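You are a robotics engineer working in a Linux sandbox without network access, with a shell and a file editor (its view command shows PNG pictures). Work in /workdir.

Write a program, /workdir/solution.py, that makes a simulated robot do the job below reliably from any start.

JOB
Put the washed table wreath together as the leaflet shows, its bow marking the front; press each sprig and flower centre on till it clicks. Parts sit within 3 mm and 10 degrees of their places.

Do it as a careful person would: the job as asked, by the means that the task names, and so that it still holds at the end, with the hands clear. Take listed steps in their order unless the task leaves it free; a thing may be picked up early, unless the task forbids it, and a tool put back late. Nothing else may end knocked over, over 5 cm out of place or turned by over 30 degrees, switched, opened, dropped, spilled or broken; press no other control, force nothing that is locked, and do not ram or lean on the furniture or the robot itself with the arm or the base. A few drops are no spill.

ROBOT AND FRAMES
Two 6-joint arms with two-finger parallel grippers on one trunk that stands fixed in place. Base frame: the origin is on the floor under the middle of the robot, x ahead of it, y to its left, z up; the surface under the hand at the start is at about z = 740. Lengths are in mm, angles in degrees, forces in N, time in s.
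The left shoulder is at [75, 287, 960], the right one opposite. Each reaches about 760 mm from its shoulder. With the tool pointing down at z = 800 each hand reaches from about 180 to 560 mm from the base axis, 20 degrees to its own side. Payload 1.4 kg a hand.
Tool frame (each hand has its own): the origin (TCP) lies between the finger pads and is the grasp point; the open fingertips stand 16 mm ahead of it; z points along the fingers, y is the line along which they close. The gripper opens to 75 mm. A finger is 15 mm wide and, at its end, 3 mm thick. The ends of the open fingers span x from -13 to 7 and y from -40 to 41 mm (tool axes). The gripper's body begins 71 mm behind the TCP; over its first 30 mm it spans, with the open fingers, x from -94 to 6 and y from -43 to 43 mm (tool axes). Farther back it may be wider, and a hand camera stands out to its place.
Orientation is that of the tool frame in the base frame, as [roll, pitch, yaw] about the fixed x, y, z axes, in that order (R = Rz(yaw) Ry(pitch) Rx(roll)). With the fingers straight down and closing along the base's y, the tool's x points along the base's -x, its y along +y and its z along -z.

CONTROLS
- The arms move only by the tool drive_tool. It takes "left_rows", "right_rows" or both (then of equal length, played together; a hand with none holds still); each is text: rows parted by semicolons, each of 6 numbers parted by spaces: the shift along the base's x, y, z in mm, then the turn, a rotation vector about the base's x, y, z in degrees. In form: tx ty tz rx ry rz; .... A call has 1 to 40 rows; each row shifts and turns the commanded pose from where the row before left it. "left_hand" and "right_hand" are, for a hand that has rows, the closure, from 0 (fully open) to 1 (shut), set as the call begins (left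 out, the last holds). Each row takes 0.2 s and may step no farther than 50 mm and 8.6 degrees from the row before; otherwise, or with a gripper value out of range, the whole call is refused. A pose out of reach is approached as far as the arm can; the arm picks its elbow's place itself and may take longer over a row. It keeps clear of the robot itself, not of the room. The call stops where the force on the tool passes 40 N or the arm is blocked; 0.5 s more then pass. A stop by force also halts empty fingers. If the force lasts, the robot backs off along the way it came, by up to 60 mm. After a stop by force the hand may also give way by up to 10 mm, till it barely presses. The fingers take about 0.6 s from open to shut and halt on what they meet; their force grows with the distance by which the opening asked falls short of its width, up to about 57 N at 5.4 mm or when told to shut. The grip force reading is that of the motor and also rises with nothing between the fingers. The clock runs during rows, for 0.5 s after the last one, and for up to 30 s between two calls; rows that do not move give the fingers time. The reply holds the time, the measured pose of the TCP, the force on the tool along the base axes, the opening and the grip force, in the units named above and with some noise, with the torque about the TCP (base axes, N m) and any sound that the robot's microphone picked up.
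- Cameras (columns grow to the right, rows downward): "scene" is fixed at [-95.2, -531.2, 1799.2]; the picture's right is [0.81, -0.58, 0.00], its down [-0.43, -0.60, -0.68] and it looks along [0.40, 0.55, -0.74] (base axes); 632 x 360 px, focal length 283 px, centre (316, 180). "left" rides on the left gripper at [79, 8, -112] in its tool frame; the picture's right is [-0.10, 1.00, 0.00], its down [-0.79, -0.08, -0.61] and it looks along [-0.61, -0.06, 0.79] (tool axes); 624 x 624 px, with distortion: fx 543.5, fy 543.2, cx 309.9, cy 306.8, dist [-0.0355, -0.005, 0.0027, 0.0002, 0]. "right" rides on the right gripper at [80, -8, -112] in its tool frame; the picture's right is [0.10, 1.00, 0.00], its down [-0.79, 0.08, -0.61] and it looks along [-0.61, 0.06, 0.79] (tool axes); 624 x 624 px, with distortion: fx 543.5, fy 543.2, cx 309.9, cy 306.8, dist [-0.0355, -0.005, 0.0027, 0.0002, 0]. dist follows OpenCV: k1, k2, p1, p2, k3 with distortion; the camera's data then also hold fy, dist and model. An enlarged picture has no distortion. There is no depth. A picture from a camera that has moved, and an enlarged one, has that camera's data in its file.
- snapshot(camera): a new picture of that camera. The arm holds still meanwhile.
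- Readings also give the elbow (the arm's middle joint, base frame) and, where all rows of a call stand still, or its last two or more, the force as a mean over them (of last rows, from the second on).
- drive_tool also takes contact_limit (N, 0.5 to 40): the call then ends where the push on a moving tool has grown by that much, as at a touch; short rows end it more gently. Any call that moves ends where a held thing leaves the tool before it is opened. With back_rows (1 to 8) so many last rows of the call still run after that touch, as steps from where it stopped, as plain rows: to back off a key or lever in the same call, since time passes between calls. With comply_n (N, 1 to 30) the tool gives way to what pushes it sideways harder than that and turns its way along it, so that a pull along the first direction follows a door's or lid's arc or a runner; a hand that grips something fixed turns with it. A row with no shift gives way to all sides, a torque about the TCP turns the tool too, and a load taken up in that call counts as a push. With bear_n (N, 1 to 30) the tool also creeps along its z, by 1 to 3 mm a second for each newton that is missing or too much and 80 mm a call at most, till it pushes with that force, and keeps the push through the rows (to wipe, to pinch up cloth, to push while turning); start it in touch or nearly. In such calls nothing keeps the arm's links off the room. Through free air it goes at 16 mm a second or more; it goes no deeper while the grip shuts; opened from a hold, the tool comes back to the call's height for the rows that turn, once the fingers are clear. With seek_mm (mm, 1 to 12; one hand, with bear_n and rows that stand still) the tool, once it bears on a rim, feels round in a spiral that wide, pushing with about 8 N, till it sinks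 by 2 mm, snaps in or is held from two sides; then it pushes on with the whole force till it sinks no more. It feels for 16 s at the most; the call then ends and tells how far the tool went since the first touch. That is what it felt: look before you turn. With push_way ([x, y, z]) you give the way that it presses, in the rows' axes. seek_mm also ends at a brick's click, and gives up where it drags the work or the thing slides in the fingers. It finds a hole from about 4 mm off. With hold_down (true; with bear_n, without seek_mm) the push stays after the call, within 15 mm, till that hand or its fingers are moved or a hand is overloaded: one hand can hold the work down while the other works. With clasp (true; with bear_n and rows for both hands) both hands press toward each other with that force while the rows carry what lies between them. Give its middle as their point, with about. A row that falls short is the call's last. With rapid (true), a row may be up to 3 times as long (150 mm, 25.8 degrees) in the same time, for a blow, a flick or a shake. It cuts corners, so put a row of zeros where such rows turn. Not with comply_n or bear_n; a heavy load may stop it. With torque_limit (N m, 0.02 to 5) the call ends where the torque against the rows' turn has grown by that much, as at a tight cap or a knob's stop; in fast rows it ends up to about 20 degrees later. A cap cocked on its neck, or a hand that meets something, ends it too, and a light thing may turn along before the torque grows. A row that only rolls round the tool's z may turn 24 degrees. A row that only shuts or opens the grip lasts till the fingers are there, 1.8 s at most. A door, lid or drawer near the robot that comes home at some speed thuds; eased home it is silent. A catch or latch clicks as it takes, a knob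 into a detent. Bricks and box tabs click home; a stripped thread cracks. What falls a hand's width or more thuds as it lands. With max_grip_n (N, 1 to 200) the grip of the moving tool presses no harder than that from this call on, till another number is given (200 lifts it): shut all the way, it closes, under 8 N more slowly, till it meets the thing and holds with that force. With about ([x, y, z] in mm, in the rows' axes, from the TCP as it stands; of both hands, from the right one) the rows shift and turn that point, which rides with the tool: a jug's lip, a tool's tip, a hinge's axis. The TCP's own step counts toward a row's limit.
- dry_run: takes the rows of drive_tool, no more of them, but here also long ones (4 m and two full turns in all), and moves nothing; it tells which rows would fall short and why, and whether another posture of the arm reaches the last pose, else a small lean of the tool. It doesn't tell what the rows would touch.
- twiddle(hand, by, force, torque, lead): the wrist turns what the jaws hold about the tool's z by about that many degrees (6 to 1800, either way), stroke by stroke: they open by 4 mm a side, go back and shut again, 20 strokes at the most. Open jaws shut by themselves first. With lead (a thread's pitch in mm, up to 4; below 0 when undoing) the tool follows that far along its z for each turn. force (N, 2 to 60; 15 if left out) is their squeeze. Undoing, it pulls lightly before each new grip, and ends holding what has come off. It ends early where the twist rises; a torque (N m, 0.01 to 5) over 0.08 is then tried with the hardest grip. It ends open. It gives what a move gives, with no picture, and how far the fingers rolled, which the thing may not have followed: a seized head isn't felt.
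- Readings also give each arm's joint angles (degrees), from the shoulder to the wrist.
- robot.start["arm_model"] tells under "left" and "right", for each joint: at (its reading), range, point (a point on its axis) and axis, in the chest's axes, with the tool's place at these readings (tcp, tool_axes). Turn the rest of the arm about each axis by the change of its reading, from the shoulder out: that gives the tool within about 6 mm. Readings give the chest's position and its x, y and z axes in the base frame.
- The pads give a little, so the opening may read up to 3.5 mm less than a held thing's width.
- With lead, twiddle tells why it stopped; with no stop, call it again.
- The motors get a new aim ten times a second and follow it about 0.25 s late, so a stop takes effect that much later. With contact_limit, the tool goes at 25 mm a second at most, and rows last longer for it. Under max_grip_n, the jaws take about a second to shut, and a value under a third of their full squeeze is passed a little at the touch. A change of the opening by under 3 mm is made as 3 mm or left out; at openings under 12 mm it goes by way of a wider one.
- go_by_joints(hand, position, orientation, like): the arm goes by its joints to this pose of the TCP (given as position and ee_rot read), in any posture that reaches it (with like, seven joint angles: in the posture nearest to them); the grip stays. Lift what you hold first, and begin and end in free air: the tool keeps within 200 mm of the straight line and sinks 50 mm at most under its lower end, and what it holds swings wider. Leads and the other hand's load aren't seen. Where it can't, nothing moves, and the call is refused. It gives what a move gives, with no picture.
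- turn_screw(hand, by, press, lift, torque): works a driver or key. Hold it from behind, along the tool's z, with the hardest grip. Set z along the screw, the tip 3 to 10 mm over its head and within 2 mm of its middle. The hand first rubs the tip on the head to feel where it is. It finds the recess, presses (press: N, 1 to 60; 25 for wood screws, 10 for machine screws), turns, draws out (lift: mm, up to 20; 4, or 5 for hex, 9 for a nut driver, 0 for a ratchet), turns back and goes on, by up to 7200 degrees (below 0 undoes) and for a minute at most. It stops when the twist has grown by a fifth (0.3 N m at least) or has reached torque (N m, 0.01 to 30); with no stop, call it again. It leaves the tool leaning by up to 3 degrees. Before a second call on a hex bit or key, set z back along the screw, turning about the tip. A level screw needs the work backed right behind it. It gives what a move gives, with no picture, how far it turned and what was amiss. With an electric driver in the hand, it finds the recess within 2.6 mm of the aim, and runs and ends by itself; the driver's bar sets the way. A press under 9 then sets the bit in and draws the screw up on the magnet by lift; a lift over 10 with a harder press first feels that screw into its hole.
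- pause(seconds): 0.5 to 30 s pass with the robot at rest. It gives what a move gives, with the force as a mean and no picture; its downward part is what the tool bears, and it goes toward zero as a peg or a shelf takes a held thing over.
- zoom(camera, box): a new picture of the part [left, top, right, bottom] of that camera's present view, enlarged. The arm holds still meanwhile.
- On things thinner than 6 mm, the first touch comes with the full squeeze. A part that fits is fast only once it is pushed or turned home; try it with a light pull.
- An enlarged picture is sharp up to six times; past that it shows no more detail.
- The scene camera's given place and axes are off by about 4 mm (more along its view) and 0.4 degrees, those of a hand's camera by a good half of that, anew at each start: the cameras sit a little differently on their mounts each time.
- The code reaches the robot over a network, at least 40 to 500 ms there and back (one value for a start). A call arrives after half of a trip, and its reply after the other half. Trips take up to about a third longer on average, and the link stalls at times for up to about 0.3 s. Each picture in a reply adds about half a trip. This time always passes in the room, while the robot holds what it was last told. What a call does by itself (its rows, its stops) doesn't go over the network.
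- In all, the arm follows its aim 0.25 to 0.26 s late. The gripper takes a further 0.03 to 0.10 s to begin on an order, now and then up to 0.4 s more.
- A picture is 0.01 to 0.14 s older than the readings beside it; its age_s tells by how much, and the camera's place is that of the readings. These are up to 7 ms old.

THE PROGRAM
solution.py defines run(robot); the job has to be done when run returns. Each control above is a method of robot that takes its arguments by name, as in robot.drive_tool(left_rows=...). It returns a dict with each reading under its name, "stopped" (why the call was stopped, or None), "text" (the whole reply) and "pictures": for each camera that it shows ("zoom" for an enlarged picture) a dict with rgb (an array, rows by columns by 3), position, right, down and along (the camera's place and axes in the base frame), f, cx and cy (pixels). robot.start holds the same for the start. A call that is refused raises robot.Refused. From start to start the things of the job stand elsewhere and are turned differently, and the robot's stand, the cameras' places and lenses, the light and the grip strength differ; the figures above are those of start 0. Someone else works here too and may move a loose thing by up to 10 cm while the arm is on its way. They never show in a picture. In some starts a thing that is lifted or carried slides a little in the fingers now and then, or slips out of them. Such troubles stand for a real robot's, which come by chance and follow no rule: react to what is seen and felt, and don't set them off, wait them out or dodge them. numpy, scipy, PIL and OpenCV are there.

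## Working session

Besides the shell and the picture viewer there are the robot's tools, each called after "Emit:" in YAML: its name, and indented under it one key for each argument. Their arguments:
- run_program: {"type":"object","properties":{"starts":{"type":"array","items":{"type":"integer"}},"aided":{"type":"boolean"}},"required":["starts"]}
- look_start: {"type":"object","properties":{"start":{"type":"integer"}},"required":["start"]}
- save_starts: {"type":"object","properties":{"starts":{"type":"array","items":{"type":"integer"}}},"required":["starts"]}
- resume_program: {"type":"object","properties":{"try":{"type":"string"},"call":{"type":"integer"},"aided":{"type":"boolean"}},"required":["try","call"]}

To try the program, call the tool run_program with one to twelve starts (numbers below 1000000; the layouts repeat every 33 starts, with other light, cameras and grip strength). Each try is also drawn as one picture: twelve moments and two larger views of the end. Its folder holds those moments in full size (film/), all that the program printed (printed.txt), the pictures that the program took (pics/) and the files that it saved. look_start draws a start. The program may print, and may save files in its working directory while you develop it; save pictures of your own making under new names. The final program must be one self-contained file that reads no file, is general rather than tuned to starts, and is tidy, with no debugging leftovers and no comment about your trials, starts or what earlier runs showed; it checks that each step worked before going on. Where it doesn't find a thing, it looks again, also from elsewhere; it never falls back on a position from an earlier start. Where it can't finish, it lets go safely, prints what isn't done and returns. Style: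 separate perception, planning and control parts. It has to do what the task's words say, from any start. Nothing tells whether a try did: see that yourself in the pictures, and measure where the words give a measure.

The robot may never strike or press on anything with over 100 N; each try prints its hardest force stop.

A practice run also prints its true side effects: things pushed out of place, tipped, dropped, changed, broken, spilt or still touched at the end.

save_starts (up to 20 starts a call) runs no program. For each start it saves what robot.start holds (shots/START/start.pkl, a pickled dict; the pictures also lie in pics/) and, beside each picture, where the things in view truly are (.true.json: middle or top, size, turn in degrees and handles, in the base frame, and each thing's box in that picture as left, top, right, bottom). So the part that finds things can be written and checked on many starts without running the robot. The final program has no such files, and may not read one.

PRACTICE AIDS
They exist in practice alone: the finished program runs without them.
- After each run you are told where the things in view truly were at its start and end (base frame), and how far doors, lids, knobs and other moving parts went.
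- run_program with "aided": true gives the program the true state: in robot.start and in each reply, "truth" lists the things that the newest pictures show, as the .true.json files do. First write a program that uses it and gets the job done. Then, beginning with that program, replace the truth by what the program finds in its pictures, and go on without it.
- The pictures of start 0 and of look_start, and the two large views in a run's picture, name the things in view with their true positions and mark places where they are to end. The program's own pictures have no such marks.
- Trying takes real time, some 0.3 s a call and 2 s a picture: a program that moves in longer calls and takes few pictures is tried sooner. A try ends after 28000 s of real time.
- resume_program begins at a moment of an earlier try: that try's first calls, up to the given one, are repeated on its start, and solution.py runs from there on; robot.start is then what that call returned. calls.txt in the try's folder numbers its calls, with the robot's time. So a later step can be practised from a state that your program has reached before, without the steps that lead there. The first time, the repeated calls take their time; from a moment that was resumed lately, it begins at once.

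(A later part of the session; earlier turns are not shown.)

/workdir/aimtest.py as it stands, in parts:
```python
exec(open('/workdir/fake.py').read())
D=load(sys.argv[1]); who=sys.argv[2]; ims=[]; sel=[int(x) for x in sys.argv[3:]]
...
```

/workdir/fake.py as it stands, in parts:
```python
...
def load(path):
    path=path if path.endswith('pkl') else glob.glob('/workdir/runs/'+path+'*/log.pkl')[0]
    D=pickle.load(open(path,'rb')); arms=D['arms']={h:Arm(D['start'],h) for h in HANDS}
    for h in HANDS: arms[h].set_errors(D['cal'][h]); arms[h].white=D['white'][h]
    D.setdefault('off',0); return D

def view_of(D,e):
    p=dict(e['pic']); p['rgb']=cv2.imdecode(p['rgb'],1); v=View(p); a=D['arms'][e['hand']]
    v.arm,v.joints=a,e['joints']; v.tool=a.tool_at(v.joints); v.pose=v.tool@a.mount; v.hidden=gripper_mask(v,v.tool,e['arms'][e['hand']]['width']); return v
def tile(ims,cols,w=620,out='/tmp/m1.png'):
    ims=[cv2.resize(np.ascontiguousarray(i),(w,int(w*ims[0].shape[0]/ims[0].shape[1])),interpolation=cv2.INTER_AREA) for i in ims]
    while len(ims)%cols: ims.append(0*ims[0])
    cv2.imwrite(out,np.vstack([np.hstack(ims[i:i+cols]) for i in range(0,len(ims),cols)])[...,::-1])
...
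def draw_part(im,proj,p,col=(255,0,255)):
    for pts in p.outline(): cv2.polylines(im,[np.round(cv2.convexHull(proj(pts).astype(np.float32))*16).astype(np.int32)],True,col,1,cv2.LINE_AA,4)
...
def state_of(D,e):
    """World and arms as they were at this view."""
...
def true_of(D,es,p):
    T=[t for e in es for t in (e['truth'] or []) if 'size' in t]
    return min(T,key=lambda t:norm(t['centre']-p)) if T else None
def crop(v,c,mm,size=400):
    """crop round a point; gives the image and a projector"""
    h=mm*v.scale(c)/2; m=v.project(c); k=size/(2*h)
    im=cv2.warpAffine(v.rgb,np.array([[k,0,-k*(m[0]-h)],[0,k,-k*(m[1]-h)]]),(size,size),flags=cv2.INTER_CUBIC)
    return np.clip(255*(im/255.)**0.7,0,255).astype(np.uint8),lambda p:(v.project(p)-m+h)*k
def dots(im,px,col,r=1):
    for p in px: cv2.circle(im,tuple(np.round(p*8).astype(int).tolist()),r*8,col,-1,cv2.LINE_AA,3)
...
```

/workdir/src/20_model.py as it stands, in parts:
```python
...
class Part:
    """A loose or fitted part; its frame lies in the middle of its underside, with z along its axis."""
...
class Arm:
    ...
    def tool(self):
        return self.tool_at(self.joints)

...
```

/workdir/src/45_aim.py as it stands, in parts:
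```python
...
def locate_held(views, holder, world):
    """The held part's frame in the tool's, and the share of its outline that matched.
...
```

Emit:
run_program:
  starts: [99,100,101,102,103,104,105,106,107,108,109,110]
  aided: true

```text
start 99: the program ran to its end; ended at 1681 s after 729 calls; force stops 0; side effects: none; picture: runs/023_start99/film.png
truly, at the start (base frame, mm): wreath ring middle [416.0, 20.0, 779.0], turned -139.0 degrees; plastic flower middle [555.0, -240.0, 758.0], turned -85.0 degrees; plastic flower middle [563.0, -330.0, 758.0], turned -85.0 degrees; plastic flower middle [485.0, -336.0, 758.0], turned -85.0 degrees; plastic flower middle [478.0, -247.0, 758.0], turned -85.0 degrees; battery candle middle [362.0, -246.0, 797.0], turned -85.0 degrees; berry sprig middle [653.0, 287.0, 755.0], turned -1.0 degrees; flower centre middle [570.0, -478.0, 748.0], turned -171.0 degrees; berry sprig middle [435.0, 260.0, 759.0], turned 80.0 degrees; flower centre middle [454.0, -483.0, 748.0], turned -89.0 degrees; leaf sprig middle [484.0, 350.0, 759.0], turned -44.0 degrees; berry sprig middle [421.0, 310.0, 759.0], turned -13.0 degrees; flower centre middle [349.0, -340.0, 752.0], turned -85.0 degrees; leaf sprig middle [262.0, 481.0, 755.0], turned 147.0 degrees; berry sprig middle [340.0, 360.0, 760.0], turned 94.0 degrees; flower centre middle [346.0, -434.0, 748.0], turned -46.0 degrees
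truly, at the end (base frame, mm): wreath ring middle [416.0, 20.0, 779.0], turned -139.0 degrees; plastic flower middle [503.0, 14.0, 806.0], turned -13.0 degrees; plastic flower middle [421.0, 108.0, 806.0], turned -74.0 degrees; plastic flower middle [327.0, 26.0, 806.0], turned -27.0 degrees; plastic flower middle [409.0, -68.0, 806.0], turned -78.0 degrees; battery candle middle [416.0, 19.0, 803.0], turned -59.0 degrees; berry sprig middle [489.0, -29.0, 797.0], turned 116.0 degrees; flower centre middle [422.0, 108.0, 816.0], turned -115.0 degrees; leaf sprig middle [337.0, -19.0, 797.0], turned -65.0 degrees; berry sprig middle [465.0, 93.0, 797.0], turned 26.0 degrees; flower centre middle [328.0, 26.0, 816.0], turned -1.0 degrees; leaf sprig middle [454.0, -59.0, 797.0], turned -154.0 degrees; berry sprig middle [367.0, -53.0, 797.0], turned 58.0 degrees; flower centre middle [410.0, -68.0, 816.0], turned -44.0 degrees; leaf sprig middle [377.0, 99.0, 797.0], turned 23.0 degrees; berry sprig middle [343.0, 69.0, 797.0], turned 78.0 degrees
cpu 67 wall 1993 views 162 calls 729 [1, 4, 4, 4, 4]

start 100: the program ran to its end; ended at 1689 s after 738 calls; force stops 0; side effects: none; picture: runs/023_start100/film.png
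truly, at the start (base frame, mm): wreath ring middle [411.0, -46.0, 779.0], turned 101.0 degrees; plastic flower middle [553.0, -360.0, 758.0], turned -90.0 degrees; plastic flower middle [475.0, -360.0, 758.0], turned -90.0 degrees; plastic flower middle [475.0, -270.0, 758.0], turned -90.0 degrees; battery candle middle [326.0, -273.0, 797.0], turned -143.0 degrees; berry sprig middle [553.0, 377.0, 774.0], turned -90.0 degrees; flower centre middle [613.0, -314.0, 748.0], turned 65.0 degrees; leaf sprig middle [680.0, 297.0, 756.0], turned 144.0 degrees; berry sprig middle [474.0, 331.0, 759.0], turned -33.0 degrees; flower centre middle [600.0, -445.0, 748.0], turned 165.0 degrees; leaf sprig middle [443.0, 257.0, 759.0], turned -4.0 degrees; berry sprig middle [526.0, 249.0, 759.0], turned 162.0 degrees; flower centre middle [402.0, -375.0, 752.0], turned 42.0 degrees; leaf sprig middle [337.0, 293.0, 774.0], turned -154.0 degrees; berry sprig middle [337.0, 346.0, 759.0], turned -168.0 degrees; flower centre middle [446.0, -464.0, 748.0], turned -2.0 degrees
truly, at the end (base frame, mm): wreath ring middle [411.0, -46.0, 779.0], turned 101.0 degrees; plastic flower middle [460.0, 26.0, 806.0], turned -110.0 degrees; plastic flower middle [483.0, -95.0, 806.0], turned -18.0 degrees; plastic flower middle [361.0, -119.0, 806.0], turned -93.0 degrees; plastic flower middle [338.0, 3.0, 806.0], turned -50.0 degrees; battery candle middle [410.0, -46.0, 803.0], turned -148.0 degrees; berry sprig middle [332.0, -85.0, 797.0], turned -154.0 degrees; flower centre middle [484.0, -95.0, 816.0], turned 91.0 degrees; leaf sprig middle [499.0, -52.0, 797.0], turned 171.0 degrees; berry sprig middle [372.0, 33.0, 797.0], turned 102.0 degrees; flower centre middle [460.0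, 27.0, 816.0], turned -138.0 degrees; leaf sprig middle [323.0, -40.0, 797.0], turned 119.0 degrees; berry sprig middle [490.0, -7.0, 797.0], turned -19.0 degrees; leaf sprig middle [417.0, 42.0, 797.0], turned 173.0 degrees; berry sprig middle [449.0, -125.0, 797.0], turned 138.0 degrees; leaf sprig middle [405.0, -134.0, 797.0], turned 118.0 degrees
cpu 69 wall 1994 views 170 calls 738 [1, 4, 4, 4, 4]

start 101: the program ran to its end; ended at 1778 s after 749 calls; force stops 0; side effects: none; picture: runs/023_start101/film.png
truly, at the start (base frame, mm): wreath ring middle [512.0, 44.0, 779.0], turned 162.0 degrees; plastic flower middle [603.0, -220.0, 758.0], turned -90.0 degrees; plastic flower middle [603.0, -310.0, 758.0], turned -90.0 degrees; plastic flower middle [525.0, -310.0, 758.0], turned -90.0 degrees; plastic flower middle [525.0, -220.0, 758.0], turned -90.0 degrees; battery candle middle [408.0, -188.0, 797.0], turned -28.0 degrees; berry sprig middle [709.0, 360.0, 756.0], turned -155.0 degrees; flower centre middle [415.0, -436.0, 748.0], turned -169.0 degrees; leaf sprig middle [593.0, 387.0, 759.0], turned 165.0 degrees; berry sprig middle [559.0, 306.0, 759.0], turned 99.0 degrees; flower centre middle [429.0, -259.0, 752.0], turned 94.0 degrees; leaf sprig middle [539.0, 393.0, 759.0], turned -34.0 degrees; berry sprig middle [488.0, 310.0, 759.0], turned 141.0 degrees; flower centre middle [655.0, -274.0, 748.0], turned -69.0 degrees; leaf sprig middle [353.0, 512.0, 756.0], turned 138.0 degrees; berry sprig middle [398.0, 356.0, 759.0], turned 113.0 degrees
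truly, at the end (base frame, mm): wreath ring middle [512.0, 44.0, 779.0], turned 162.0 degrees; plastic flower middle [472.0, 123.0, 806.0], turned -65.0 degrees; plastic flower middle [590.0, 84.0, 806.0], turned -47.0 degrees; plastic flower middle [552.0, -34.0, 806.0], turned -63.0 degrees; plastic flower middle [434.0, 5.0, 806.0], turned -19.0 degrees; battery candle middle [512.0, 45.0, 803.0], turned 0.0 degrees; berry sprig middle [517.0, 132.0, 797.0], turned 116.0 degrees; flower centre middle [472.0, 123.0, 816.0], turned -36.0 degrees; leaf sprig middle [586.0, -4.0, 797.0], turned 102.0 degrees; berry sprig middle [600.0, 40.0, 797.0], turned -32.0 degrees; leaf sprig middle [560.0, 118.0, 797.0], turned 41.0 degrees; berry sprig middle [507.0, -44.0, 797.0], turned 101.0 degrees; flower centre middle [591.0, 84.0, 816.0], turned -27.0 degrees; leaf sprig middle [464.0, -30.0, 797.0], turned 84.0 degrees; berry sprig middle [424.0, 49.0, 797.0], turned 116.0 degrees; flower centre middle [552.0, -34.0, 816.0], turned -92.0 degrees
cpu 68 wall 2049 views 165 calls 749 [1, 4, 4, 4, 4]

start 102: the program ran to its end; ended at 2178 s after 952 calls; force stops 0; side effects: none; picture: runs/023_start102/film.png
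truly, at the start (base frame, mm): wreath ring middle [472.0, 174.0, 779.0], turned -108.0 degrees; plastic flower middle [607.0, -108.0, 758.0], turned -88.0 degrees; plastic flower middle [611.0, -198.0, 758.0], turned -88.0 degrees; plastic flower middle [533.0, -201.0, 758.0], turned -88.0 degrees; plastic flower middle [529.0, -111.0, 758.0], turned -88.0 degrees; battery candle middle [400.0, -88.0, 797.0], turned -56.0 degrees; berry sprig middle [705.0, 455.0, 756.0], turned -172.0 degrees; flower centre middle [633.0, -296.0, 748.0], turned 120.0 degrees; leaf sprig middle [621.0, 432.0, 759.0], turned 163.0 degrees; berry sprig middle [520.0, 427.0, 759.0], turned 63.0 degrees; flower centre middle [495.0, -296.0, 748.0], turned -119.0 degrees; leaf sprig middle [570.0, 516.0, 759.0], turned 15.0 degrees; berry sprig middle [459.0, 443.0, 774.0], turned 132.0 degrees; leaf sprig middle [369.0, 580.0, 774.0], turned -91.0 degrees; berry sprig middle [387.0, 527.0, 774.0], turned -117.0 degrees; flower centre middle [443.0, -234.0, 752.0], turned 6.0 degrees
truly, at the end (base frame, mm): wreath ring middle [472.0, 174.0, 779.0], turned -108.0 degrees; plastic flower middle [393.0, 133.0, 806.0], turned -7.0 degrees; plastic flower middle [432.0, 252.0, 806.0], turned -55.0 degrees; plastic flower middle [550.0, 214.0, 806.0], turned -70.0 degrees; plastic flower middle [512.0, 95.0, 806.0], turned -76.0 degrees; battery candle middle [472.0, 173.0, 803.0], turned -30.0 degrees; berry sprig middle [560.0, 169.0, 797.0], turned -168.0 degrees; leaf sprig middle [546.0, 126.0, 797.0], turned 152.0 degrees; berry sprig middle [468.0, 86.0, 797.0], turned -150.0 degrees; leaf sprig middle [424.0, 100.0, 797.0], turned -18.0 degrees; berry sprig middle [476.0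, 262.0, 797.0], turned 120.0 degrees; flower centre middle [432.0, 252.0, 816.0], turned 122.0 degrees; leaf sprig middle [520.0, 248.0, 797.0], turned -138.0 degrees; flower centre middle [550.0, 214.0, 816.0], turned 27.0 degrees; leaf sprig middle [398.0, 221.0, 797.0], turned 59.0 degrees; tea towel middle [100.0, -475.0, 999.0], its own corners [[315.0, -469.0, 847.0], [-103.0, -463.0, 833.0], [-112.0, -482.0, 852.0], [295.0, -491.0, 835.0]], 6% lying open
cpu 96 wall 2571 views 194 calls 952 [1, 4, 4, 4, 4]

start 103: the program ran to its end; ended at 1444 s after 682 calls; force stops 0; side effects: none; picture: runs/023_start103/film.png
truly, at the start (base frame, mm): wreath ring middle [434.0, -33.0, 779.0], turned -99.0 degrees; plastic flower middle [553.0, -320.0, 758.0], turned -90.0 degrees; plastic flower middle [553.0, -410.0, 758.0], turned -90.0 degrees; plastic flower middle [475.0, -410.0, 758.0], turned -90.0 degrees; plastic flower middle [475.0, -320.0, 758.0], turned -90.0 degrees; battery candle middle [329.0, -323.0, 797.0], turned 126.0 degrees; berry sprig middle [553.0, 327.0, 774.0], turned -90.0 degrees; flower centre middle [413.0, -326.0, 752.0], turned -161.0 degrees; leaf sprig middle [574.0, 254.0, 760.0], turned 165.0 degrees; berry sprig middle [517.0, 250.0, 759.0], turned 172.0 degrees; flower centre middle [438.0, -502.0, 748.0], turned -166.0 degrees; leaf sprig middle [481.0, 327.0, 774.0], turned 95.0 degrees; berry sprig middle [425.0, 282.0, 759.0], turned 87.0 degrees; flower centre middle [416.0, -415.0, 752.0], turned -111.0 degrees; leaf sprig middle [337.0, 243.0, 774.0], turned -154.0 degrees; berry sprig middle [383.0, 334.0, 759.0], turned -2.0 degrees
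truly, at the end (base frame, mm): wreath ring middle [434.0, -33.0, 779.0], turned -99.0 degrees; plastic flower middle [506.0, 18.0, 806.0], turned 6.0 degrees; plastic flower middle [383.0, 38.0, 806.0], turned -38.0 degrees; plastic flower middle [363.0, -85.0, 806.0], turned 37.0 degrees; plastic flower middle [486.0, -104.0, 806.0], turned -54.0 degrees; battery candle middle [434.0, -34.0, 803.0], turned 162.0 degrees; berry sprig middle [425.0, 55.0, 797.0], turned -116.0 degrees; flower centre middle [486.0, -104.0, 816.0], turned -142.0 degrees; leaf sprig middle [515.0, -69.0, 797.0], turned 128.0 degrees; berry sprig middle [443.0, -120.0, 797.0], turned 5.0 degrees; flower centre middle [383.0, 38.0, 816.0], turned -85.0 degrees; leaf sprig middle [470.0, 47.0, 797.0], turned 71.0 degrees; berry sprig middle [522.0, -24.0, 797.0], turned 52.0 degrees; flower centre middle [363.0, -84.0, 816.0], turned -60.0 degrees; leaf sprig middle [354.0, 3.0, 797.0], turned 136.0 degrees; berry sprig middle [347.0, -42.0, 797.0], turned -54.0 degrees
cpu 67 wall 1768 views 158 calls 682 [1, 4, 4, 4, 4]

start 104: the program ran to its end; ended at 1790 s after 818 calls; force stops 0; side effects: none; picture: runs/023_start104/film.png
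truly, at the start (base frame, mm): wreath ring middle [494.0, 82.0, 779.0], turned 91.0 degrees; plastic flower middle [592.0, -205.0, 758.0], turned -92.0 degrees; plastic flower middle [590.0, -295.0, 758.0], turned -92.0 degrees; plastic flower middle [512.0, -292.0, 758.0], turned -92.0 degrees; plastic flower middle [514.0, -202.0, 758.0], turned -92.0 degrees; battery candle middle [368.0, -233.0, 797.0], turned -74.0 degrees; berry sprig middle [598.0, 430.0, 774.0], turned -89.0 degrees; flower centre middle [407.0, -366.0, 748.0], turned -31.0 degrees; leaf sprig middle [662.0, 357.0, 755.0], turned 7.0 degrees; berry sprig middle [560.0, 327.0, 759.0], turned -87.0 degrees; leaf sprig middle [526.0, 429.0, 774.0], turned 96.0 degrees; berry sprig middle [465.0, 321.0, 759.0], turned -78.0 degrees; flower centre middle [659.0, -343.0, 748.0], turned 170.0 degrees; leaf sprig middle [390.0, 388.0, 759.0], turned 34.0 degrees; berry sprig middle [389.0, 448.0, 760.0], turned -65.0 degrees; flower centre middle [451.0, -282.0, 752.0], turned -33.0 degrees
truly, at the end (base frame, mm): wreath ring middle [494.0, 82.0, 779.0], turned 91.0 degrees; plastic flower middle [555.0, 145.0, 806.0], turned -145.0 degrees; plastic flower middle [430.0, 144.0, 806.0], turned -46.0 degrees; plastic flower middle [433.0, 19.0, 806.0], turned -121.0 degrees; plastic flower middle [557.0, 20.0, 806.0], turned -81.0 degrees; battery candle middle [493.0, 83.0, 803.0], turned -44.0 degrees; berry sprig middle [470.0, 167.0, 797.0], turned -122.0 degrees; flower centre middle [555.0, 145.0, 816.0], turned 123.0 degrees; leaf sprig middle [579.0, 60.0, 797.0], turned -14.0 degrees; berry sprig middle [409.0, 58.0, 797.0], turned 1.0 degrees; flower centre middle [431.0, 144.0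, 816.0], turned 22.0 degrees; leaf sprig middle [516.0, 167.0, 797.0], turned 67.0 degrees; berry sprig middle [579.0, 106.0, 797.0], turned 15.0 degrees; flower centre middle [557.0, 21.0, 816.0], turned -159.0 degrees; leaf sprig middle [409.0, 104.0, 797.0], turned 15.0 degrees; berry sprig middle [518.0, -3.0, 797.0], turned 14.0 degrees
cpu 88 wall 2229 views 192 calls 818 [1, 4, 4, 4, 4]

start 105: the program ran to its end; ended at 1736 s after 814 calls; force stops 0; side effects: none; picture: runs/023_start105/film.png
truly, at the start (base frame, mm): wreath ring middle [425.0, 88.0, 779.0], turned -11.0 degrees; plastic flower middle [474.0, -208.0, 758.0], turned -89.0 degrees; plastic flower middle [476.0, -298.0, 758.0], turned -89.0 degrees; plastic flower middle [398.0, -300.0, 758.0], turned -89.0 degrees; plastic flower middle [396.0, -210.0, 758.0], turned -89.0 degrees; battery candle middle [281.0, -202.0, 797.0], turned -89.0 degrees; berry sprig middle [498.0, 450.0, 760.0], turned 9.0 degrees; flower centre middle [359.0, -401.0, 748.0], turned 43.0 degrees; leaf sprig middle [607.0, 363.0, 756.0], turned 126.0 degrees; berry sprig middle [444.0, 313.0, 760.0], turned 45.0 degrees; flower centre middle [558.0, -360.0, 748.0], turned -13.0 degrees; leaf sprig middle [425.0, 391.0, 760.0], turned 157.0 degrees; berry sprig middle [376.0, 305.0, 760.0], turned -12.0 degrees; flower centre middle [499.0, -428.0, 748.0], turned -65.0 degrees; leaf sprig middle [287.0, 343.0, 774.0], turned -154.0 degrees; flower centre middle [348.0, -233.0, 752.0], turned 157.0 degrees
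truly, at the end (base frame, mm): wreath ring middle [425.0, 88.0, 779.0], turned -11.0 degrees; plastic flower middle [376.0, 161.0, 806.0], turned -54.0 degrees; plastic flower middle [498.0, 138.0, 806.0], turned -54.0 degrees; plastic flower middle [474.0, 16.0, 806.0], turned -53.0 degrees; plastic flower middle [352.0, 38.0, 806.0], turned -10.0 degrees; battery candle middle [424.0, 89.0, 803.0], turned -54.0 degrees; berry sprig middle [513.0, 95.0, 797.0], turned 64.0 degrees; flower centre middle [498.0, 138.0, 816.0], turned 108.0 degrees; leaf sprig middle [504.0, 50.0, 797.0], turned 52.0 degrees; berry sprig middle [337.0, 82.0, 797.0], turned 124.0 degrees; leaf sprig middle [346.0, 126.0, 797.0], turned -175.0 degrees; berry sprig middle [418.0, 176.0, 797.0], turned -126.0 degrees; flower centre middle [375.0, 161.0, 816.0], turned -1.0 degrees; leaf sprig middle [387.0, 9.0, 797.0], turned -179.0 degrees; berry sprig middle [431.0, 0.0, 797.0], turned 96.0 degrees; flower centre middle [474.0, 15.0, 816.0], turned 178.0 degrees
cpu 83 wall 2103 views 174 calls 814 [1, 4, 4, 4, 4]

start 106: the program ran to its end; ended at 1557 s after 705 calls; force stops 0; side effects: none; picture: runs/023_start106/film.png
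truly, at the start (base frame, mm): wreath ring middle [380.0, -10.0, 779.0], turned 110.0 degrees; plastic flower middle [487.0, -255.0, 758.0], turned -87.0 degrees; plastic flower middle [492.0, -345.0, 758.0], turned -87.0 degrees; plastic flower middle [414.0, -350.0, 758.0], turned -87.0 degrees; plastic flower middle [409.0, -260.0, 758.0], turned -87.0 degrees; battery candle middle [302.0, -253.0, 797.0], turned 86.0 degrees; berry sprig middle [497.0, 368.0, 774.0], turned -92.0 degrees; leaf sprig middle [570.0, 296.0, 756.0], turned 103.0 degrees; berry sprig middle [477.0, 291.0, 760.0], turned -10.0 degrees; flower centre middle [546.0, -279.0, 748.0], turned -39.0 degrees; leaf sprig middle [407.0, 332.0, 759.0], turned -89.0 degrees; berry sprig middle [366.0, 257.0, 759.0], turned 143.0 degrees; leaf sprig middle [278.0, 293.0, 774.0], turned -156.0 degrees; berry sprig middle [286.0, 348.0, 759.0], turned -43.0 degrees; flower centre middle [356.0, -359.0, 752.0], turned 140.0 degrees; leaf sprig middle [353.0, 374.0, 774.0], turned -45.0 degrees
truly, at the end (base frame, mm): wreath ring middle [380.0, -11.0, 779.0], turned 110.0 degrees; plastic flower middle [418.0, 69.0, 806.0], turned -113.0 degrees; plastic flower middle [301.0, 27.0, 806.0], turned -37.0 degrees; plastic flower middle [342.0, -90.0, 806.0], turned -97.0 degrees; plastic flower middle [460.0, -49.0, 806.0], turned -39.0 degrees; battery candle middle [380.0, -11.0, 803.0], turned 121.0 degrees; berry sprig middle [331.0, 62.0, 797.0], turned -147.0 degrees; flower centre middle [418.0, 69.0, 816.0], turned 107.0 degrees; leaf sprig middle [468.0, -4.0, 797.0], turned 156.0 degrees; berry sprig middle [308.0, -60.0, 797.0], turned 30.0 degrees; flower centre middle [301.0, 27.0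, 816.0], turned 11.0 degrees; leaf sprig middle [387.0, -98.0, 797.0], turned 121.0 degrees; berry sprig middle [453.0, 39.0, 797.0], turned 170.0 degrees; flower centre middle [343.0, -90.0, 816.0], turned -169.0 degrees; leaf sprig middle [374.0, 77.0, 797.0], turned 179.0 degrees; berry sprig middle [430.0, -83.0, 797.0], turned 125.0 degrees
cpu 68 wall 1866 views 159 calls 705 [1, 4, 4, 4, 4]

start 107: the program ran to its end; ended at 1922 s after 818 calls; force stops 1, the hardest at 40 N; side effects: none; picture: runs/023_start107/film.png
truly, at the start (base frame, mm): wreath ring middle [477.0, 59.0, 779.0], turned -20.0 degrees; plastic flower middle [653.0, -220.0, 758.0], turned -90.0 degrees; plastic flower middle [653.0, -310.0, 758.0], turned -90.0 degrees; plastic flower middle [575.0, -310.0, 758.0], turned -90.0 degrees; plastic flower middle [575.0, -220.0, 758.0], turned -90.0 degrees; battery candle middle [460.0, -209.0, 797.0], turned -90.0 degrees; berry sprig middle [654.0, 449.0, 759.0], turned 99.0 degrees; flower centre middle [494.0, -338.0, 752.0], turned 174.0 degrees; leaf sprig middle [716.0, 344.0, 757.0], turned -75.0 degrees; berry sprig middle [629.0, 304.0, 759.0], turned 29.0 degrees; flower centre middle [515.0, -390.0, 748.0], turned -33.0 degrees; leaf sprig middle [523.0, 310.0, 759.0], turned 63.0 degrees; berry sprig middle [527.0, 377.0, 759.0], turned 98.0 degrees; leaf sprig middle [437.0, 343.0, 774.0], turned -154.0 degrees; berry sprig middle [437.0, 427.0, 774.0], turned -117.0 degrees; flower centre middle [709.0, -247.0, 748.0], turned 110.0 degrees
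truly, at the end (base frame, mm): wreath ring middle [477.0, 59.0, 779.0], turned -20.0 degrees; plastic flower middle [440.0, 139.0, 806.0], turned -50.0 degrees; plastic flower middle [557.0, 96.0, 806.0], turned -50.0 degrees; plastic flower middle [514.0, -21.0, 806.0], turned -65.0 degrees; plastic flower middle [398.0, 22.0, 806.0], turned -15.0 degrees; battery candle middle [476.0, 59.0, 803.0], turned -65.0 degrees; berry sprig middle [486.0, 147.0, 797.0], turned -109.0 degrees; flower centre middle [514.0, -21.0, 816.0], turned -163.0 degrees; leaf sprig middle [406.0, 110.0, 797.0], turned -131.0 degrees; berry sprig middle [565.0, 51.0, 797.0], turned 99.0 degrees; flower centre middle [441.0, 139.0, 816.0], turned 96.0 degrees; leaf sprig middle [549.0, 8.0, 797.0], turned 132.0 degrees; berry sprig middle [469.0, -29.0, 797.0], turned 143.0 degrees; flower centre middle [397.0, 22.0, 816.0], turned 0.0 degrees; leaf sprig middle [426.0, -13.0, 797.0], turned 170.0 degrees; berry sprig middle [390.0, 67.0, 797.0], turned 176.0 degrees
cpu 79 wall 2311 views 183 calls 818 [1, 4, 4, 4, 4]

start 108: the program ran to its end; ended at 1541 s after 709 calls; force stops 0; side effects: none; picture: runs/023_start108/film.png
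truly, at the start (base frame, mm): wreath ring middle [394.0, -49.0, 779.0], turned 31.0 degrees; plastic flower middle [552.0, -314.0, 758.0], turned -91.0 degrees; plastic flower middle [551.0, -404.0, 758.0], turned -91.0 degrees; plastic flower middle [473.0, -403.0, 758.0], turned -91.0 degrees; plastic flower middle [474.0, -313.0, 758.0], turned -91.0 degrees; battery candle middle [332.0, -320.0, 797.0], turned -13.0 degrees; berry sprig middle [657.0, 307.0, 756.0], turned 171.0 degrees; flower centre middle [423.0, -352.0, 752.0], turned -81.0 degrees; leaf sprig middle [563.0, 254.0, 760.0], turned 154.0 degrees; berry sprig middle [475.0, 205.0, 760.0], turned -164.0 degrees; leaf sprig middle [477.0, 324.0, 774.0], turned 92.0 degrees; berry sprig middle [511.0, 265.0, 760.0], turned -129.0 degrees; leaf sprig middle [329.0, 248.0, 774.0], turned -157.0 degrees; berry sprig middle [416.0, 345.0, 760.0], turned -38.0 degrees; flower centre middle [418.0, -508.0, 748.0], turned -24.0 degrees; leaf sprig middle [418.0, 219.0, 760.0], turned -164.0 degrees
truly, at the end (base frame, mm): wreath ring middle [394.0, -49.0, 779.0], turned 31.0 degrees; plastic flower middle [479.0, -71.0, 806.0], turned -17.0 degrees; plastic flower middle [416.0, 36.0, 806.0], turned -90.0 degrees; plastic flower middle [309.0, -27.0, 806.0], turned -6.0 degrees; plastic flower middle [372.0, -134.0, 806.0], turned -91.0 degrees; battery candle middle [393.0, -50.0, 803.0], turned -13.0 degrees; berry sprig middle [331.0, 13.0, 797.0], turned -177.0 degrees; flower centre middle [372.0, -134.0, 816.0], turned -35.0 degrees; leaf sprig middle [479.0, -25.0, 797.0], turned 14.0 degrees; berry sprig middle [332.0, -112.0, 797.0], turned 15.0 degrees; flower centre middle [479.0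, -71.0, 816.0], turned 122.0 degrees; leaf sprig middle [309.0, -72.0, 797.0], turned 32.0 degrees; berry sprig middle [457.0, -110.0, 797.0], turned -179.0 degrees; flower centre middle [416.0, 36.0, 816.0], turned -60.0 degrees; leaf sprig middle [370.0, 36.0, 797.0], turned -142.0 degrees; berry sprig middle [456.0, 14.0, 797.0], turned 134.0 degrees
cpu 70 wall 1859 views 165 calls 709 [1, 4, 4, 4, 4]

start 109: the program ran to its end; ended at 2003 s after 828 calls; force stops 0; side effects: none; picture: runs/023_start109/film.png
truly, at the start (base frame, mm): wreath ring middle [509.0, 116.0, 779.0], turned -70.0 degrees; plastic flower middle [617.0, -151.0, 758.0], turned -92.0 degrees; plastic flower middle [614.0, -241.0, 758.0], turned -92.0 degrees; plastic flower middle [537.0, -239.0, 758.0], turned -92.0 degrees; plastic flower middle [539.0, -149.0, 758.0], turned -92.0 degrees; battery candle middle [451.0, -150.0, 797.0], turned 49.0 degrees; berry sprig middle [708.0, 426.0, 756.0], turned -116.0 degrees; flower centre middle [470.0, -412.0, 748.0], turned -95.0 degrees; leaf sprig middle [603.0, 393.0, 774.0], turned -16.0 degrees; berry sprig middle [520.0, 351.0, 759.0], turned 165.0 degrees; flower centre middle [615.0, -329.0, 748.0], turned -170.0 degrees; leaf sprig middle [573.0, 470.0, 759.0], turned 82.0 degrees; berry sprig middle [452.0, 360.0, 759.0], turned 174.0 degrees; flower centre middle [503.0, -339.0, 748.0], turned -17.0 degrees; leaf sprig middle [366.0, 401.0, 759.0], turned 9.0 degrees; berry sprig middle [386.0, 455.0, 759.0], turned 85.0 degrees
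truly, at the end (base frame, mm): wreath ring middle [509.0, 116.0, 779.0], turned -70.0 degrees; plastic flower middle [471.0, 36.0, 806.0], turned -120.0 degrees; plastic flower middle [588.0, 79.0, 806.0], turned -78.0 degrees; plastic flower middle [547.0, 196.0, 806.0], turned -26.0 degrees; plastic flower middle [430.0, 153.0, 806.0], turned -61.0 degrees; battery candle middle [510.0, 116.0, 803.0], turned 69.0 degrees; berry sprig middle [581.0, 166.0, 797.0], turned 77.0 degrees; flower centre middle [546.0, 196.0, 816.0], turned -106.0 degrees; leaf sprig middle [502.0, 204.0, 797.0], turned -41.0 degrees; berry sprig middle [559.0, 44.0, 797.0], turned -11.0 degrees; flower centre middle [429.0, 154.0, 816.0], turned -115.0 degrees; leaf sprig middle [597.0, 124.0, 797.0], turned -174.0 degrees; berry sprig middle [437.0, 66.0, 797.0], turned -10.0 degrees; flower centre middle [589.0, 79.0, 816.0], turned 18.0 degrees; leaf sprig middle [421.0, 109.0, 797.0], turned 25.0 degrees; berry sprig middle [459.0, 188.0, 797.0], turned -145.0 degrees
cpu 78 wall 2231 views 187 calls 828 [1, 4, 4, 4, 4]

start 110: the program ran to its end; ended at 1872 s after 774 calls; force stops 0; side effects: none; picture: runs/023_start110/film.png
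truly, at the start (base frame, mm): wreath ring middle [402.0, 129.0, 779.0], turned 30.0 degrees; plastic flower middle [513.0, -154.0, 758.0], turned -87.0 degrees; plastic flower middle [440.0, -248.0, 758.0], turned -87.0 degrees; plastic flower middle [435.0, -159.0, 758.0], turned -87.0 degrees; battery candle middle [273.0, -358.0, 793.0], turned -17.0 degrees; berry sprig middle [515.0, 407.0, 760.0], turned 34.0 degrees; flower centre middle [375.0, -190.0, 752.0], turned 131.0 degrees; leaf sprig middle [590.0, 407.0, 756.0], turned 29.0 degrees; berry sprig middle [466.0, 386.0, 760.0], turned 8.0 degrees; flower centre middle [466.0, -339.0, 748.0], turned -38.0 degrees; leaf sprig middle [450.0, 462.0, 760.0], turned -74.0 degrees; berry sprig middle [364.0, 367.0, 759.0], turned 53.0 degrees; flower centre middle [513.0, -348.0, 748.0], turned -108.0 degrees; leaf sprig middle [265.0, 399.0, 760.0], turned -12.0 degrees; flower centre middle [386.0, -241.0, 752.0], turned -156.0 degrees; leaf sprig middle [359.0, 477.0, 774.0], turned -43.0 degrees
truly, at the end (base frame, mm): wreath ring middle [402.0, 129.0, 779.0], turned 30.0 degrees; plastic flower middle [316.0, 151.0, 806.0], turned -43.0 degrees; plastic flower middle [424.0, 214.0, 806.0], turned -45.0 degrees; plastic flower middle [487.0, 106.0, 806.0], turned -42.0 degrees; plastic flower middle [379.0, 43.0, 806.0], turned -102.0 degrees; battery candle middle [401.0, 128.0, 803.0], turned 118.0 degrees; berry sprig middle [464.0, 191.0, 797.0], turned 168.0 degrees; leaf sprig middle [317.0, 106.0, 797.0], turned -180.0 degrees; berry sprig middle [339.0, 191.0, 797.0], turned 179.0 degrees; leaf sprig middle [424.0, 44.0, 797.0], turned 31.0 degrees; berry sprig middle [339.0, 66.0,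 797.0], turned -167.0 degrees; flower centre middle [487.0, 106.0, 816.0], turned -63.0 degrees; leaf sprig middle [487.0, 151.0, 797.0], turned 155.0 degrees; berry sprig middle [464.0, 66.0, 797.0], turned -49.0 degrees; leaf sprig middle [379.0, 214.0, 797.0], turned -89.0 degrees; white drying tray middle [407.0, -205.0, 750.0], turned -87.0 degrees
cpu 78 wall 2268 views 172 calls 774 [1, 4, 4, 4, 4]
```

```bash
cd /workdir; python3 /tmp/sumr.py 023 2>&1 | grep -v "set_down\|STAGE" | cut -c1-190 | grep -B1 -v "^[0-9]* t[0-9]" | grep -v "^--" | head -120
```

```text
== 023_start100
333 t780 leaf [669.2 298.2 769.1] up l h49p45a8 c0 o47 [] l c5 
    look False [17.3 -3.4 -12.] [5.6 -0.8 1.1] tilt 90
598 t1394 centre [402. -375.6 751.4] up r h4p0a16 c0 o33 [] r c9 
    aim 612 True (4, 2) (2, 0.32) dseat [0.9 0.1]
667 t1536 centre [613.3 -315.3 748.9] up r h5p20a16 c1 o33 [] r c10 
    aim 683 True (4, 3) (3, 0.41) dseat [0.7 1.1]
== 023_start101
195 t476 berry [558.3 304.9 758.6] ly l h22p-75a8 c11 o41 ['h49p45a8'] r c5 
    ! call 241 ['press_home', 'bear_down'] {'heard': 'snap', 'stopped in row 7 (left hand)': 'the arm was blocked (hand on something outside); the commanded pose is now the 
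396 t945 leaf [592.8 388.2 758.7] ly l h22p120a8 c2 o47 ['h49p45a8'] r c5 
    ! call 442 ['press_home', 'bear_down'] {'heard': 'snap', 'stopped in row 7 (right hand)': 'the arm was blocked (hand on something outside); the commanded pose is now the
530 t1261 purple [603.1 -220.9 757.9] up r h-0p30a16 c1 o63 [] r c6 
    engage 557 True [ n12 6 15.1]f1 [1.8 1.0 17.2]f1 [0.7 2.1 10.7]f1 [1.0 2.3 -0.4]f3
600 t1435 centre [428.7 -259.7 750.7] up r h4p10a16 c0 o33 [] r c9 
    aim 615 True (4, 1) (2, 0.4) dseat [1.3 -0.1]
705 t1674 centre [655.1 -274.3 748.2] up r h9p45a16 c14 o33 [] r c13 
    ! call 744 ['press_home', 'bear_down'] {'heard': 'snap', 'stopped in row 7 (left hand)': 'the arm was blocked (hand on something outside); the commanded pose is now the 
== 023_start102
95 t236 berry [397.3 522.7 774.8] up l h49p15a8 c0 o47 [] l c3 
    press 135 False True l p10 c10 [2.8]f5 [1.5]f18 [1.5]f23 [-1.6]f27 [-3.4]f30 [4.2]f-2
146 t336 berry [468.6 437.8 774.8] up l h49p15a8 c0 o47 [] l c3 
    engage 177 True [ n14 ]f-1 [-0.3 -0.4 12.6]f1 [-1.0 -0.8 5.9]f-0 [-1.1 -1.2 1.4]f2
250 t570 berry [715. 450.1 755.8] ly l h49p-45a8 c1 o47 ['h22p-150a8', 'h49p30a8'] l c3 
    look False [9.9 2.6 0.9] [12.4 3.6 0.7] tilt 90
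    look False [-8.2 -2.3 0.8] [4.2 1.3 1.6] tilt 90
410 t945 leaf [482.7 513.2 758.9] ly l h49p-45a8 c1 o47 ['h22p-120a8', 'h49p0a8'] l c3 
    press 472 False True l p10 c12 [2.7]f6 [1.6]f18 [1.3]f23 [-0.7]f27 [-3.3]f30 [3.4]f-2
499 t1164 leaf [391.9 -104.3 759.5] ly l h22p135a8 c0 o47 ['h49p45a8'] r c5 
    look False [-4.2 4. 0.3] [-2.8 -1.4 0.8] tilt 90
505 t1183 leaf [387.7 -100.3 759.8] ly l h22p120a8 c4 o41 ['h49p45a8'] r c5 
    ! call 561 ['press_home', 'bear_down'] {'stopped in row 2 (left hand)': 'the arm was blocked (hand on something outside); the commanded pose is now the measured one'}
    press 564 False True l p26 c17 [3.7]f5 [1.2]f18 [-1.4]f21 [-7.4]f26 [4.0]f4! [3.9]f4
606 t1402 purple [610.5 -115.6 757.7] up r h-0p30a16 c1 o63 [] r c7 
    engage 632 True [ n11 5]f1 [0.1 -2.2 18.6]f0 [-0.4 -0.9 10.2]f2 [-1.1 -0.0 -0.6]f3
650 t1505 purple [366. -2.4 744.] up l h3p20a16 c3 o63 [] l c6 
    engage 685 False  n17 ]f-1 [-0.6 1.4 17.5]f-0 [-0.9 3.6 16.0]f-0 [-1.3 1.4 13.0]f1
    engage 711 False  n17 f0 [-1.7 -0.4 17.9]f2 [-2.8 -1.1 15.9]f-0 [-3.2 -0.6 14.0]f1
793 t1828 centre [633.6 -303.7 747.5] up r h6p38a16 c2 o33 [] r c13 
    ! winding 794 right 2 [13. 13. 13. 13. 13. 63.8]
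    engage 825 True [ n14  10.8]f0 [2.4 -0.1 11.5]f0 [1.0 -1.6 4.2]f1 [0.7 -1.2 1.0]f2
841 t1932 centre [443.9 -240.3 751.4] up l h6p45a16 c7 o33 [] l c15 
    pick 846 False w 75.0 False
== 023_start103
== 023_start104
604 t1342 centre [453.4 -282. 751.6] up r h5p20a16 c1 o33 [] r c10 
    XX 608 close_look Moved a centre part is no longer where it was seen
   REFIND 618 [0. 0.] 0.0
   survey 651 {'centre': 4} trays 2 room 279
651 t1443 centre [379.1 -278.5 751.2] up r h5p20a16 c1 o33 [] r c10 
    aim 667 True (4, 2) (3, 0.42) dseat [0.1 -0.6]
== 023_start105
402 t869 leaf [413.1 395.4 760.1] ly l h22p-90a8 c0 o47 ['h49p30a8'] r c3 
    look False [4.9 6.8 -0.3] [-0.8 1.4 0.8] tilt 90
509 t1092 pink [391.6 -204.7 758.1] up r h-1p10a16 c0 o63 [] r c3 
    engage 545 True [ n19 14.4]f2 [0.3 -2.5 15.5]f0 [0.2 -2.1 9.5]f0 [0.3 -2.0 -0.5]f1
549 t1175 purple [394.7 -295.3 757.9] up r h-0p20a16 c1 o63 [] r c3 
    engage 578 True [ n12 ]f1 [-1.2 -0.1 18.2]f-1 [-1.0 0.0 12.3]f-0 [-0.9 -0.2 3.1]f2
648 t1396 centre [555.4 -353.1 748.2] up r h4p10a16 c0 o33 [] r c9 
    aim 665 True (4, 3) (3, 0.37) dseat [0.1 1.1]
721 t1535 centre [497.4 -421.2 748.3] up r h5p30a16 c1 o33 [] r c11 
    engage 756 True [ n18  9.5]f1 [-2.7 -0.2 9.4]f-0 [-1.6 1.0 5.9]f0 [-1.6 1.5 0.9]f2
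== 023_start106
406 t912 leaf [575.4 299.3 757.2] ly l h22p-60a8 c12 o47 ['h49p30a8'] r c4 
    pick 412 False w 74.9 False
567 t1275 centre [294.2 -459. 746.8] up r h4p0a16 c0 o33 [] r c9 
    aim 581 True (4, 2) (2, 0.33) dseat [0.4 0.6]
== 023_start107
135 t348 berry [513.4 378. 760.6] ly l h22p-75a8 c2 o47 ['h49p15a8'] r c3 
    inhand 150 0.63 False [2.2 6.2 13.8] tilt 92 -> [0.6 -1.6 0.5] tilt 92 [1.4 -1.2 9.8] 10.7
    XX 150 hand_over NoWay a part has slid too far to be passed to the other hand
155 t399 berry [375.2 243.6 755.5] ly l h22p-90a8 c0 o47 ['h49p15a8'] r c3 
    look False [8. -2.2 -0.2] [-1.4 -0. 0.3] tilt 90
208 t514 berry [616.5 305.6 758.9] ly l h49p-45a8 c2 o47 [] l c19 
    engage 251 False  n22 0.3]f1 [3.4 -0.3 13.5]f0 [2.7 -0.1 13.1]f2 [3.1 -0.9 10.4]f1
    engage 269 True [ n9 0.5]f1 [-1.6 0.1 14.5]f1 [-2.0 -0.5 6.8]f0 [-1.3 -0.8 3.2]f2
301 t738 berry [385.2 -116.4 755.5] ly r h22p-90a8 c1 o47 ['h49p15a8'] l c3 
    look False [-12.1 4.1 -0.7] [-1.5 -0.7 -0.2] tilt 90
433 t1028 leaf [704.8 344.9 757.4] ly l h22p135a8 c2 o47 ['h49p30a8'] r c3 
    engage 473 True [ n10 .7]f-1 [-2.0 -0.3 14.4]f-0 [-0.6 0.0 7.6]f0 [-0.1 0.8 1.0]f3
765 t1796 centre [698.3 -247. 748.7] up r h9p45a16 c7 o33 [] r c13 
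    ! call 773 ['run_errand', 'pick_up', 'grip'] {'stopped in row 1 (right hand)': 'the force on the tool passed its limit at 40 N (the readings are from after the stop); th
    pick 776 False w 75.1 False
776 t1821 centre [699.6 -247.2 748.5] up r h6p45a16 c6 o33 [] r c15 
    look False [17.1 0.6 -0.4] [0.1 -1. 0.1] tilt 0
== 023_start108
182 t426 berry [665.6 307.2 756.1] ly l h22p-60a8 c7 o41 ['h49p30a8'] r c3 
    pick 188 False w 74.8 False
337 t772 leaf [563.4 258.7 773.1] up l h49p15a8 c0 o47 [] l c3 
    look False [11.6 -2.3 -12.2] [1.3 -1.3 1.9] tilt 90
475 t1055 purple [479.8 -403.8 758.3] up r h-2p0a16 c0 o63 [] r c3 
    aim 489 True (3, 2) (2, 0.39) dseat [1.2 -1.]
== 023_start109
144 t366 berry [383.7 456.4 759.] ly l h49p90a8 c0 o47 ['h22p-120a8', 'h49p15a8'] l c3 
    inhand 171 0.64 False [0.3 -3.2 1.5] tilt 98 -> [3.8 4.1 -3.6] tilt 98 [-0.5 1.2 9.8] 3.2
    XX 171 hand_over NoWay a part has slid too far to be passed to the other hand
176 t456 berry [394.9 -248.7 759.5] ly r h22p-90a8 c1 o47 ['h49p15a8'] l c3 
    look False [-7.1 -5. 0.4] [-0.9 -1. 0.9] tilt 90
    pick 299 False w 75.1 False
== 023_start110
141 t372 berry [468.7 389.5 760.6] ly l h22p-105a8 c2 o47 ['h49p30a8'] r c3 
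    inhand 158 0.66 False [0.9 -0.6 1.4] tilt 89 -> [1. -0.2 -7.6] tilt 89 [-2.8 0.8 9.1] 1.9
424 t1039 leaf [267.5 399.8 760.6] ly l h49p75a8 c5 o47 ['h22p-120a8', 'h49p15a8'] l c3 
    inhand 451 0.5 False [1. -1.1 2.9] tilt 96 -> [0.8 16.2 -4.] tilt 96 [8.5 2.4 15.1] 5.7
    XX 451 hand_over NoWay a part has slid too far to be passed to the other hand
456 t1132 leaf [307.3 -271.2 759.5] ly r h22p-105a8 c1 o47 ['h49p15a8'] l c3 
    look False [-0.9 13.8 -0.7] [4.5 2.7 -0.2] tilt 90
624 t1531 centre [390. -238.4 751.8] up r h4p10a16 c0 o33 [] r c9 
    aim 639 True (4, 3) (2, 0.29) dseat [0.3 0.2]
== 023_start99
138 t335 berry [338.5 360.2 759.6] ly l h22p-75a8 c9 o41 ['h49p15a8'] r c3 
    inhand 168 0.59 True [2.7 0.6 6.1] tilt 1 -> [1.6 -0.6 0.7] tilt 1 [3.1 0.6 4.7] 0.6
648 t1501 centre [569.5 -478.1 747.8] up r h5p30a16 c1 o33 [] r c11 
    engage 675 True [ n10 11.2]f0 [-1.9 -0.2 11.9]f1 [-1.2 0.0 3.9]f0 [-1.1 0.3 0.1]f3
```

```bash
cd /workdir && cat > /tmp/fs.py <<'E'
exec(open('/workdir/fake.py').read())
ims=[]
for run,n in (('023_start110',451),('023_start109',171),('023_start110',158),('022_start51',436),('022_start48',207),('022_start14',214),('023_start107',150),('022_start13',248)):
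    D=load(run); es=[e for e in D['views'] if n-1<=e['n']<=n]; W,h=state_of(D,es[-1]); vs=[view_of(D,e) for e in es]
    ih,w=locate_held(vs,h,W); T=true_of(D,es,h.held.middle-D['off'])
    for v in sorted(vs,key=lambda v:v.arm is not h):
        im,pr=crop(v,h.held.middle,120,300); im=np.ascontiguousarray(im)
        draw_part(im,pr,h.held,(255,0,255)); draw_part(im,pr,Part(h.held.kind,h.tool@ih),(0,200,255)); dots(im,[pr(T['centre']+D['off'])],(255,255,0),3)
        cv2.putText(im,f"{run[-3:]}:{n} {'holder' if v.arm is h else 'taker'}",(4,14),0,.5,(255,0,0)); ims.append(im)
tile(ims,4,300)
E
python3 /tmp/fs.py
```

```text
(no output)
```

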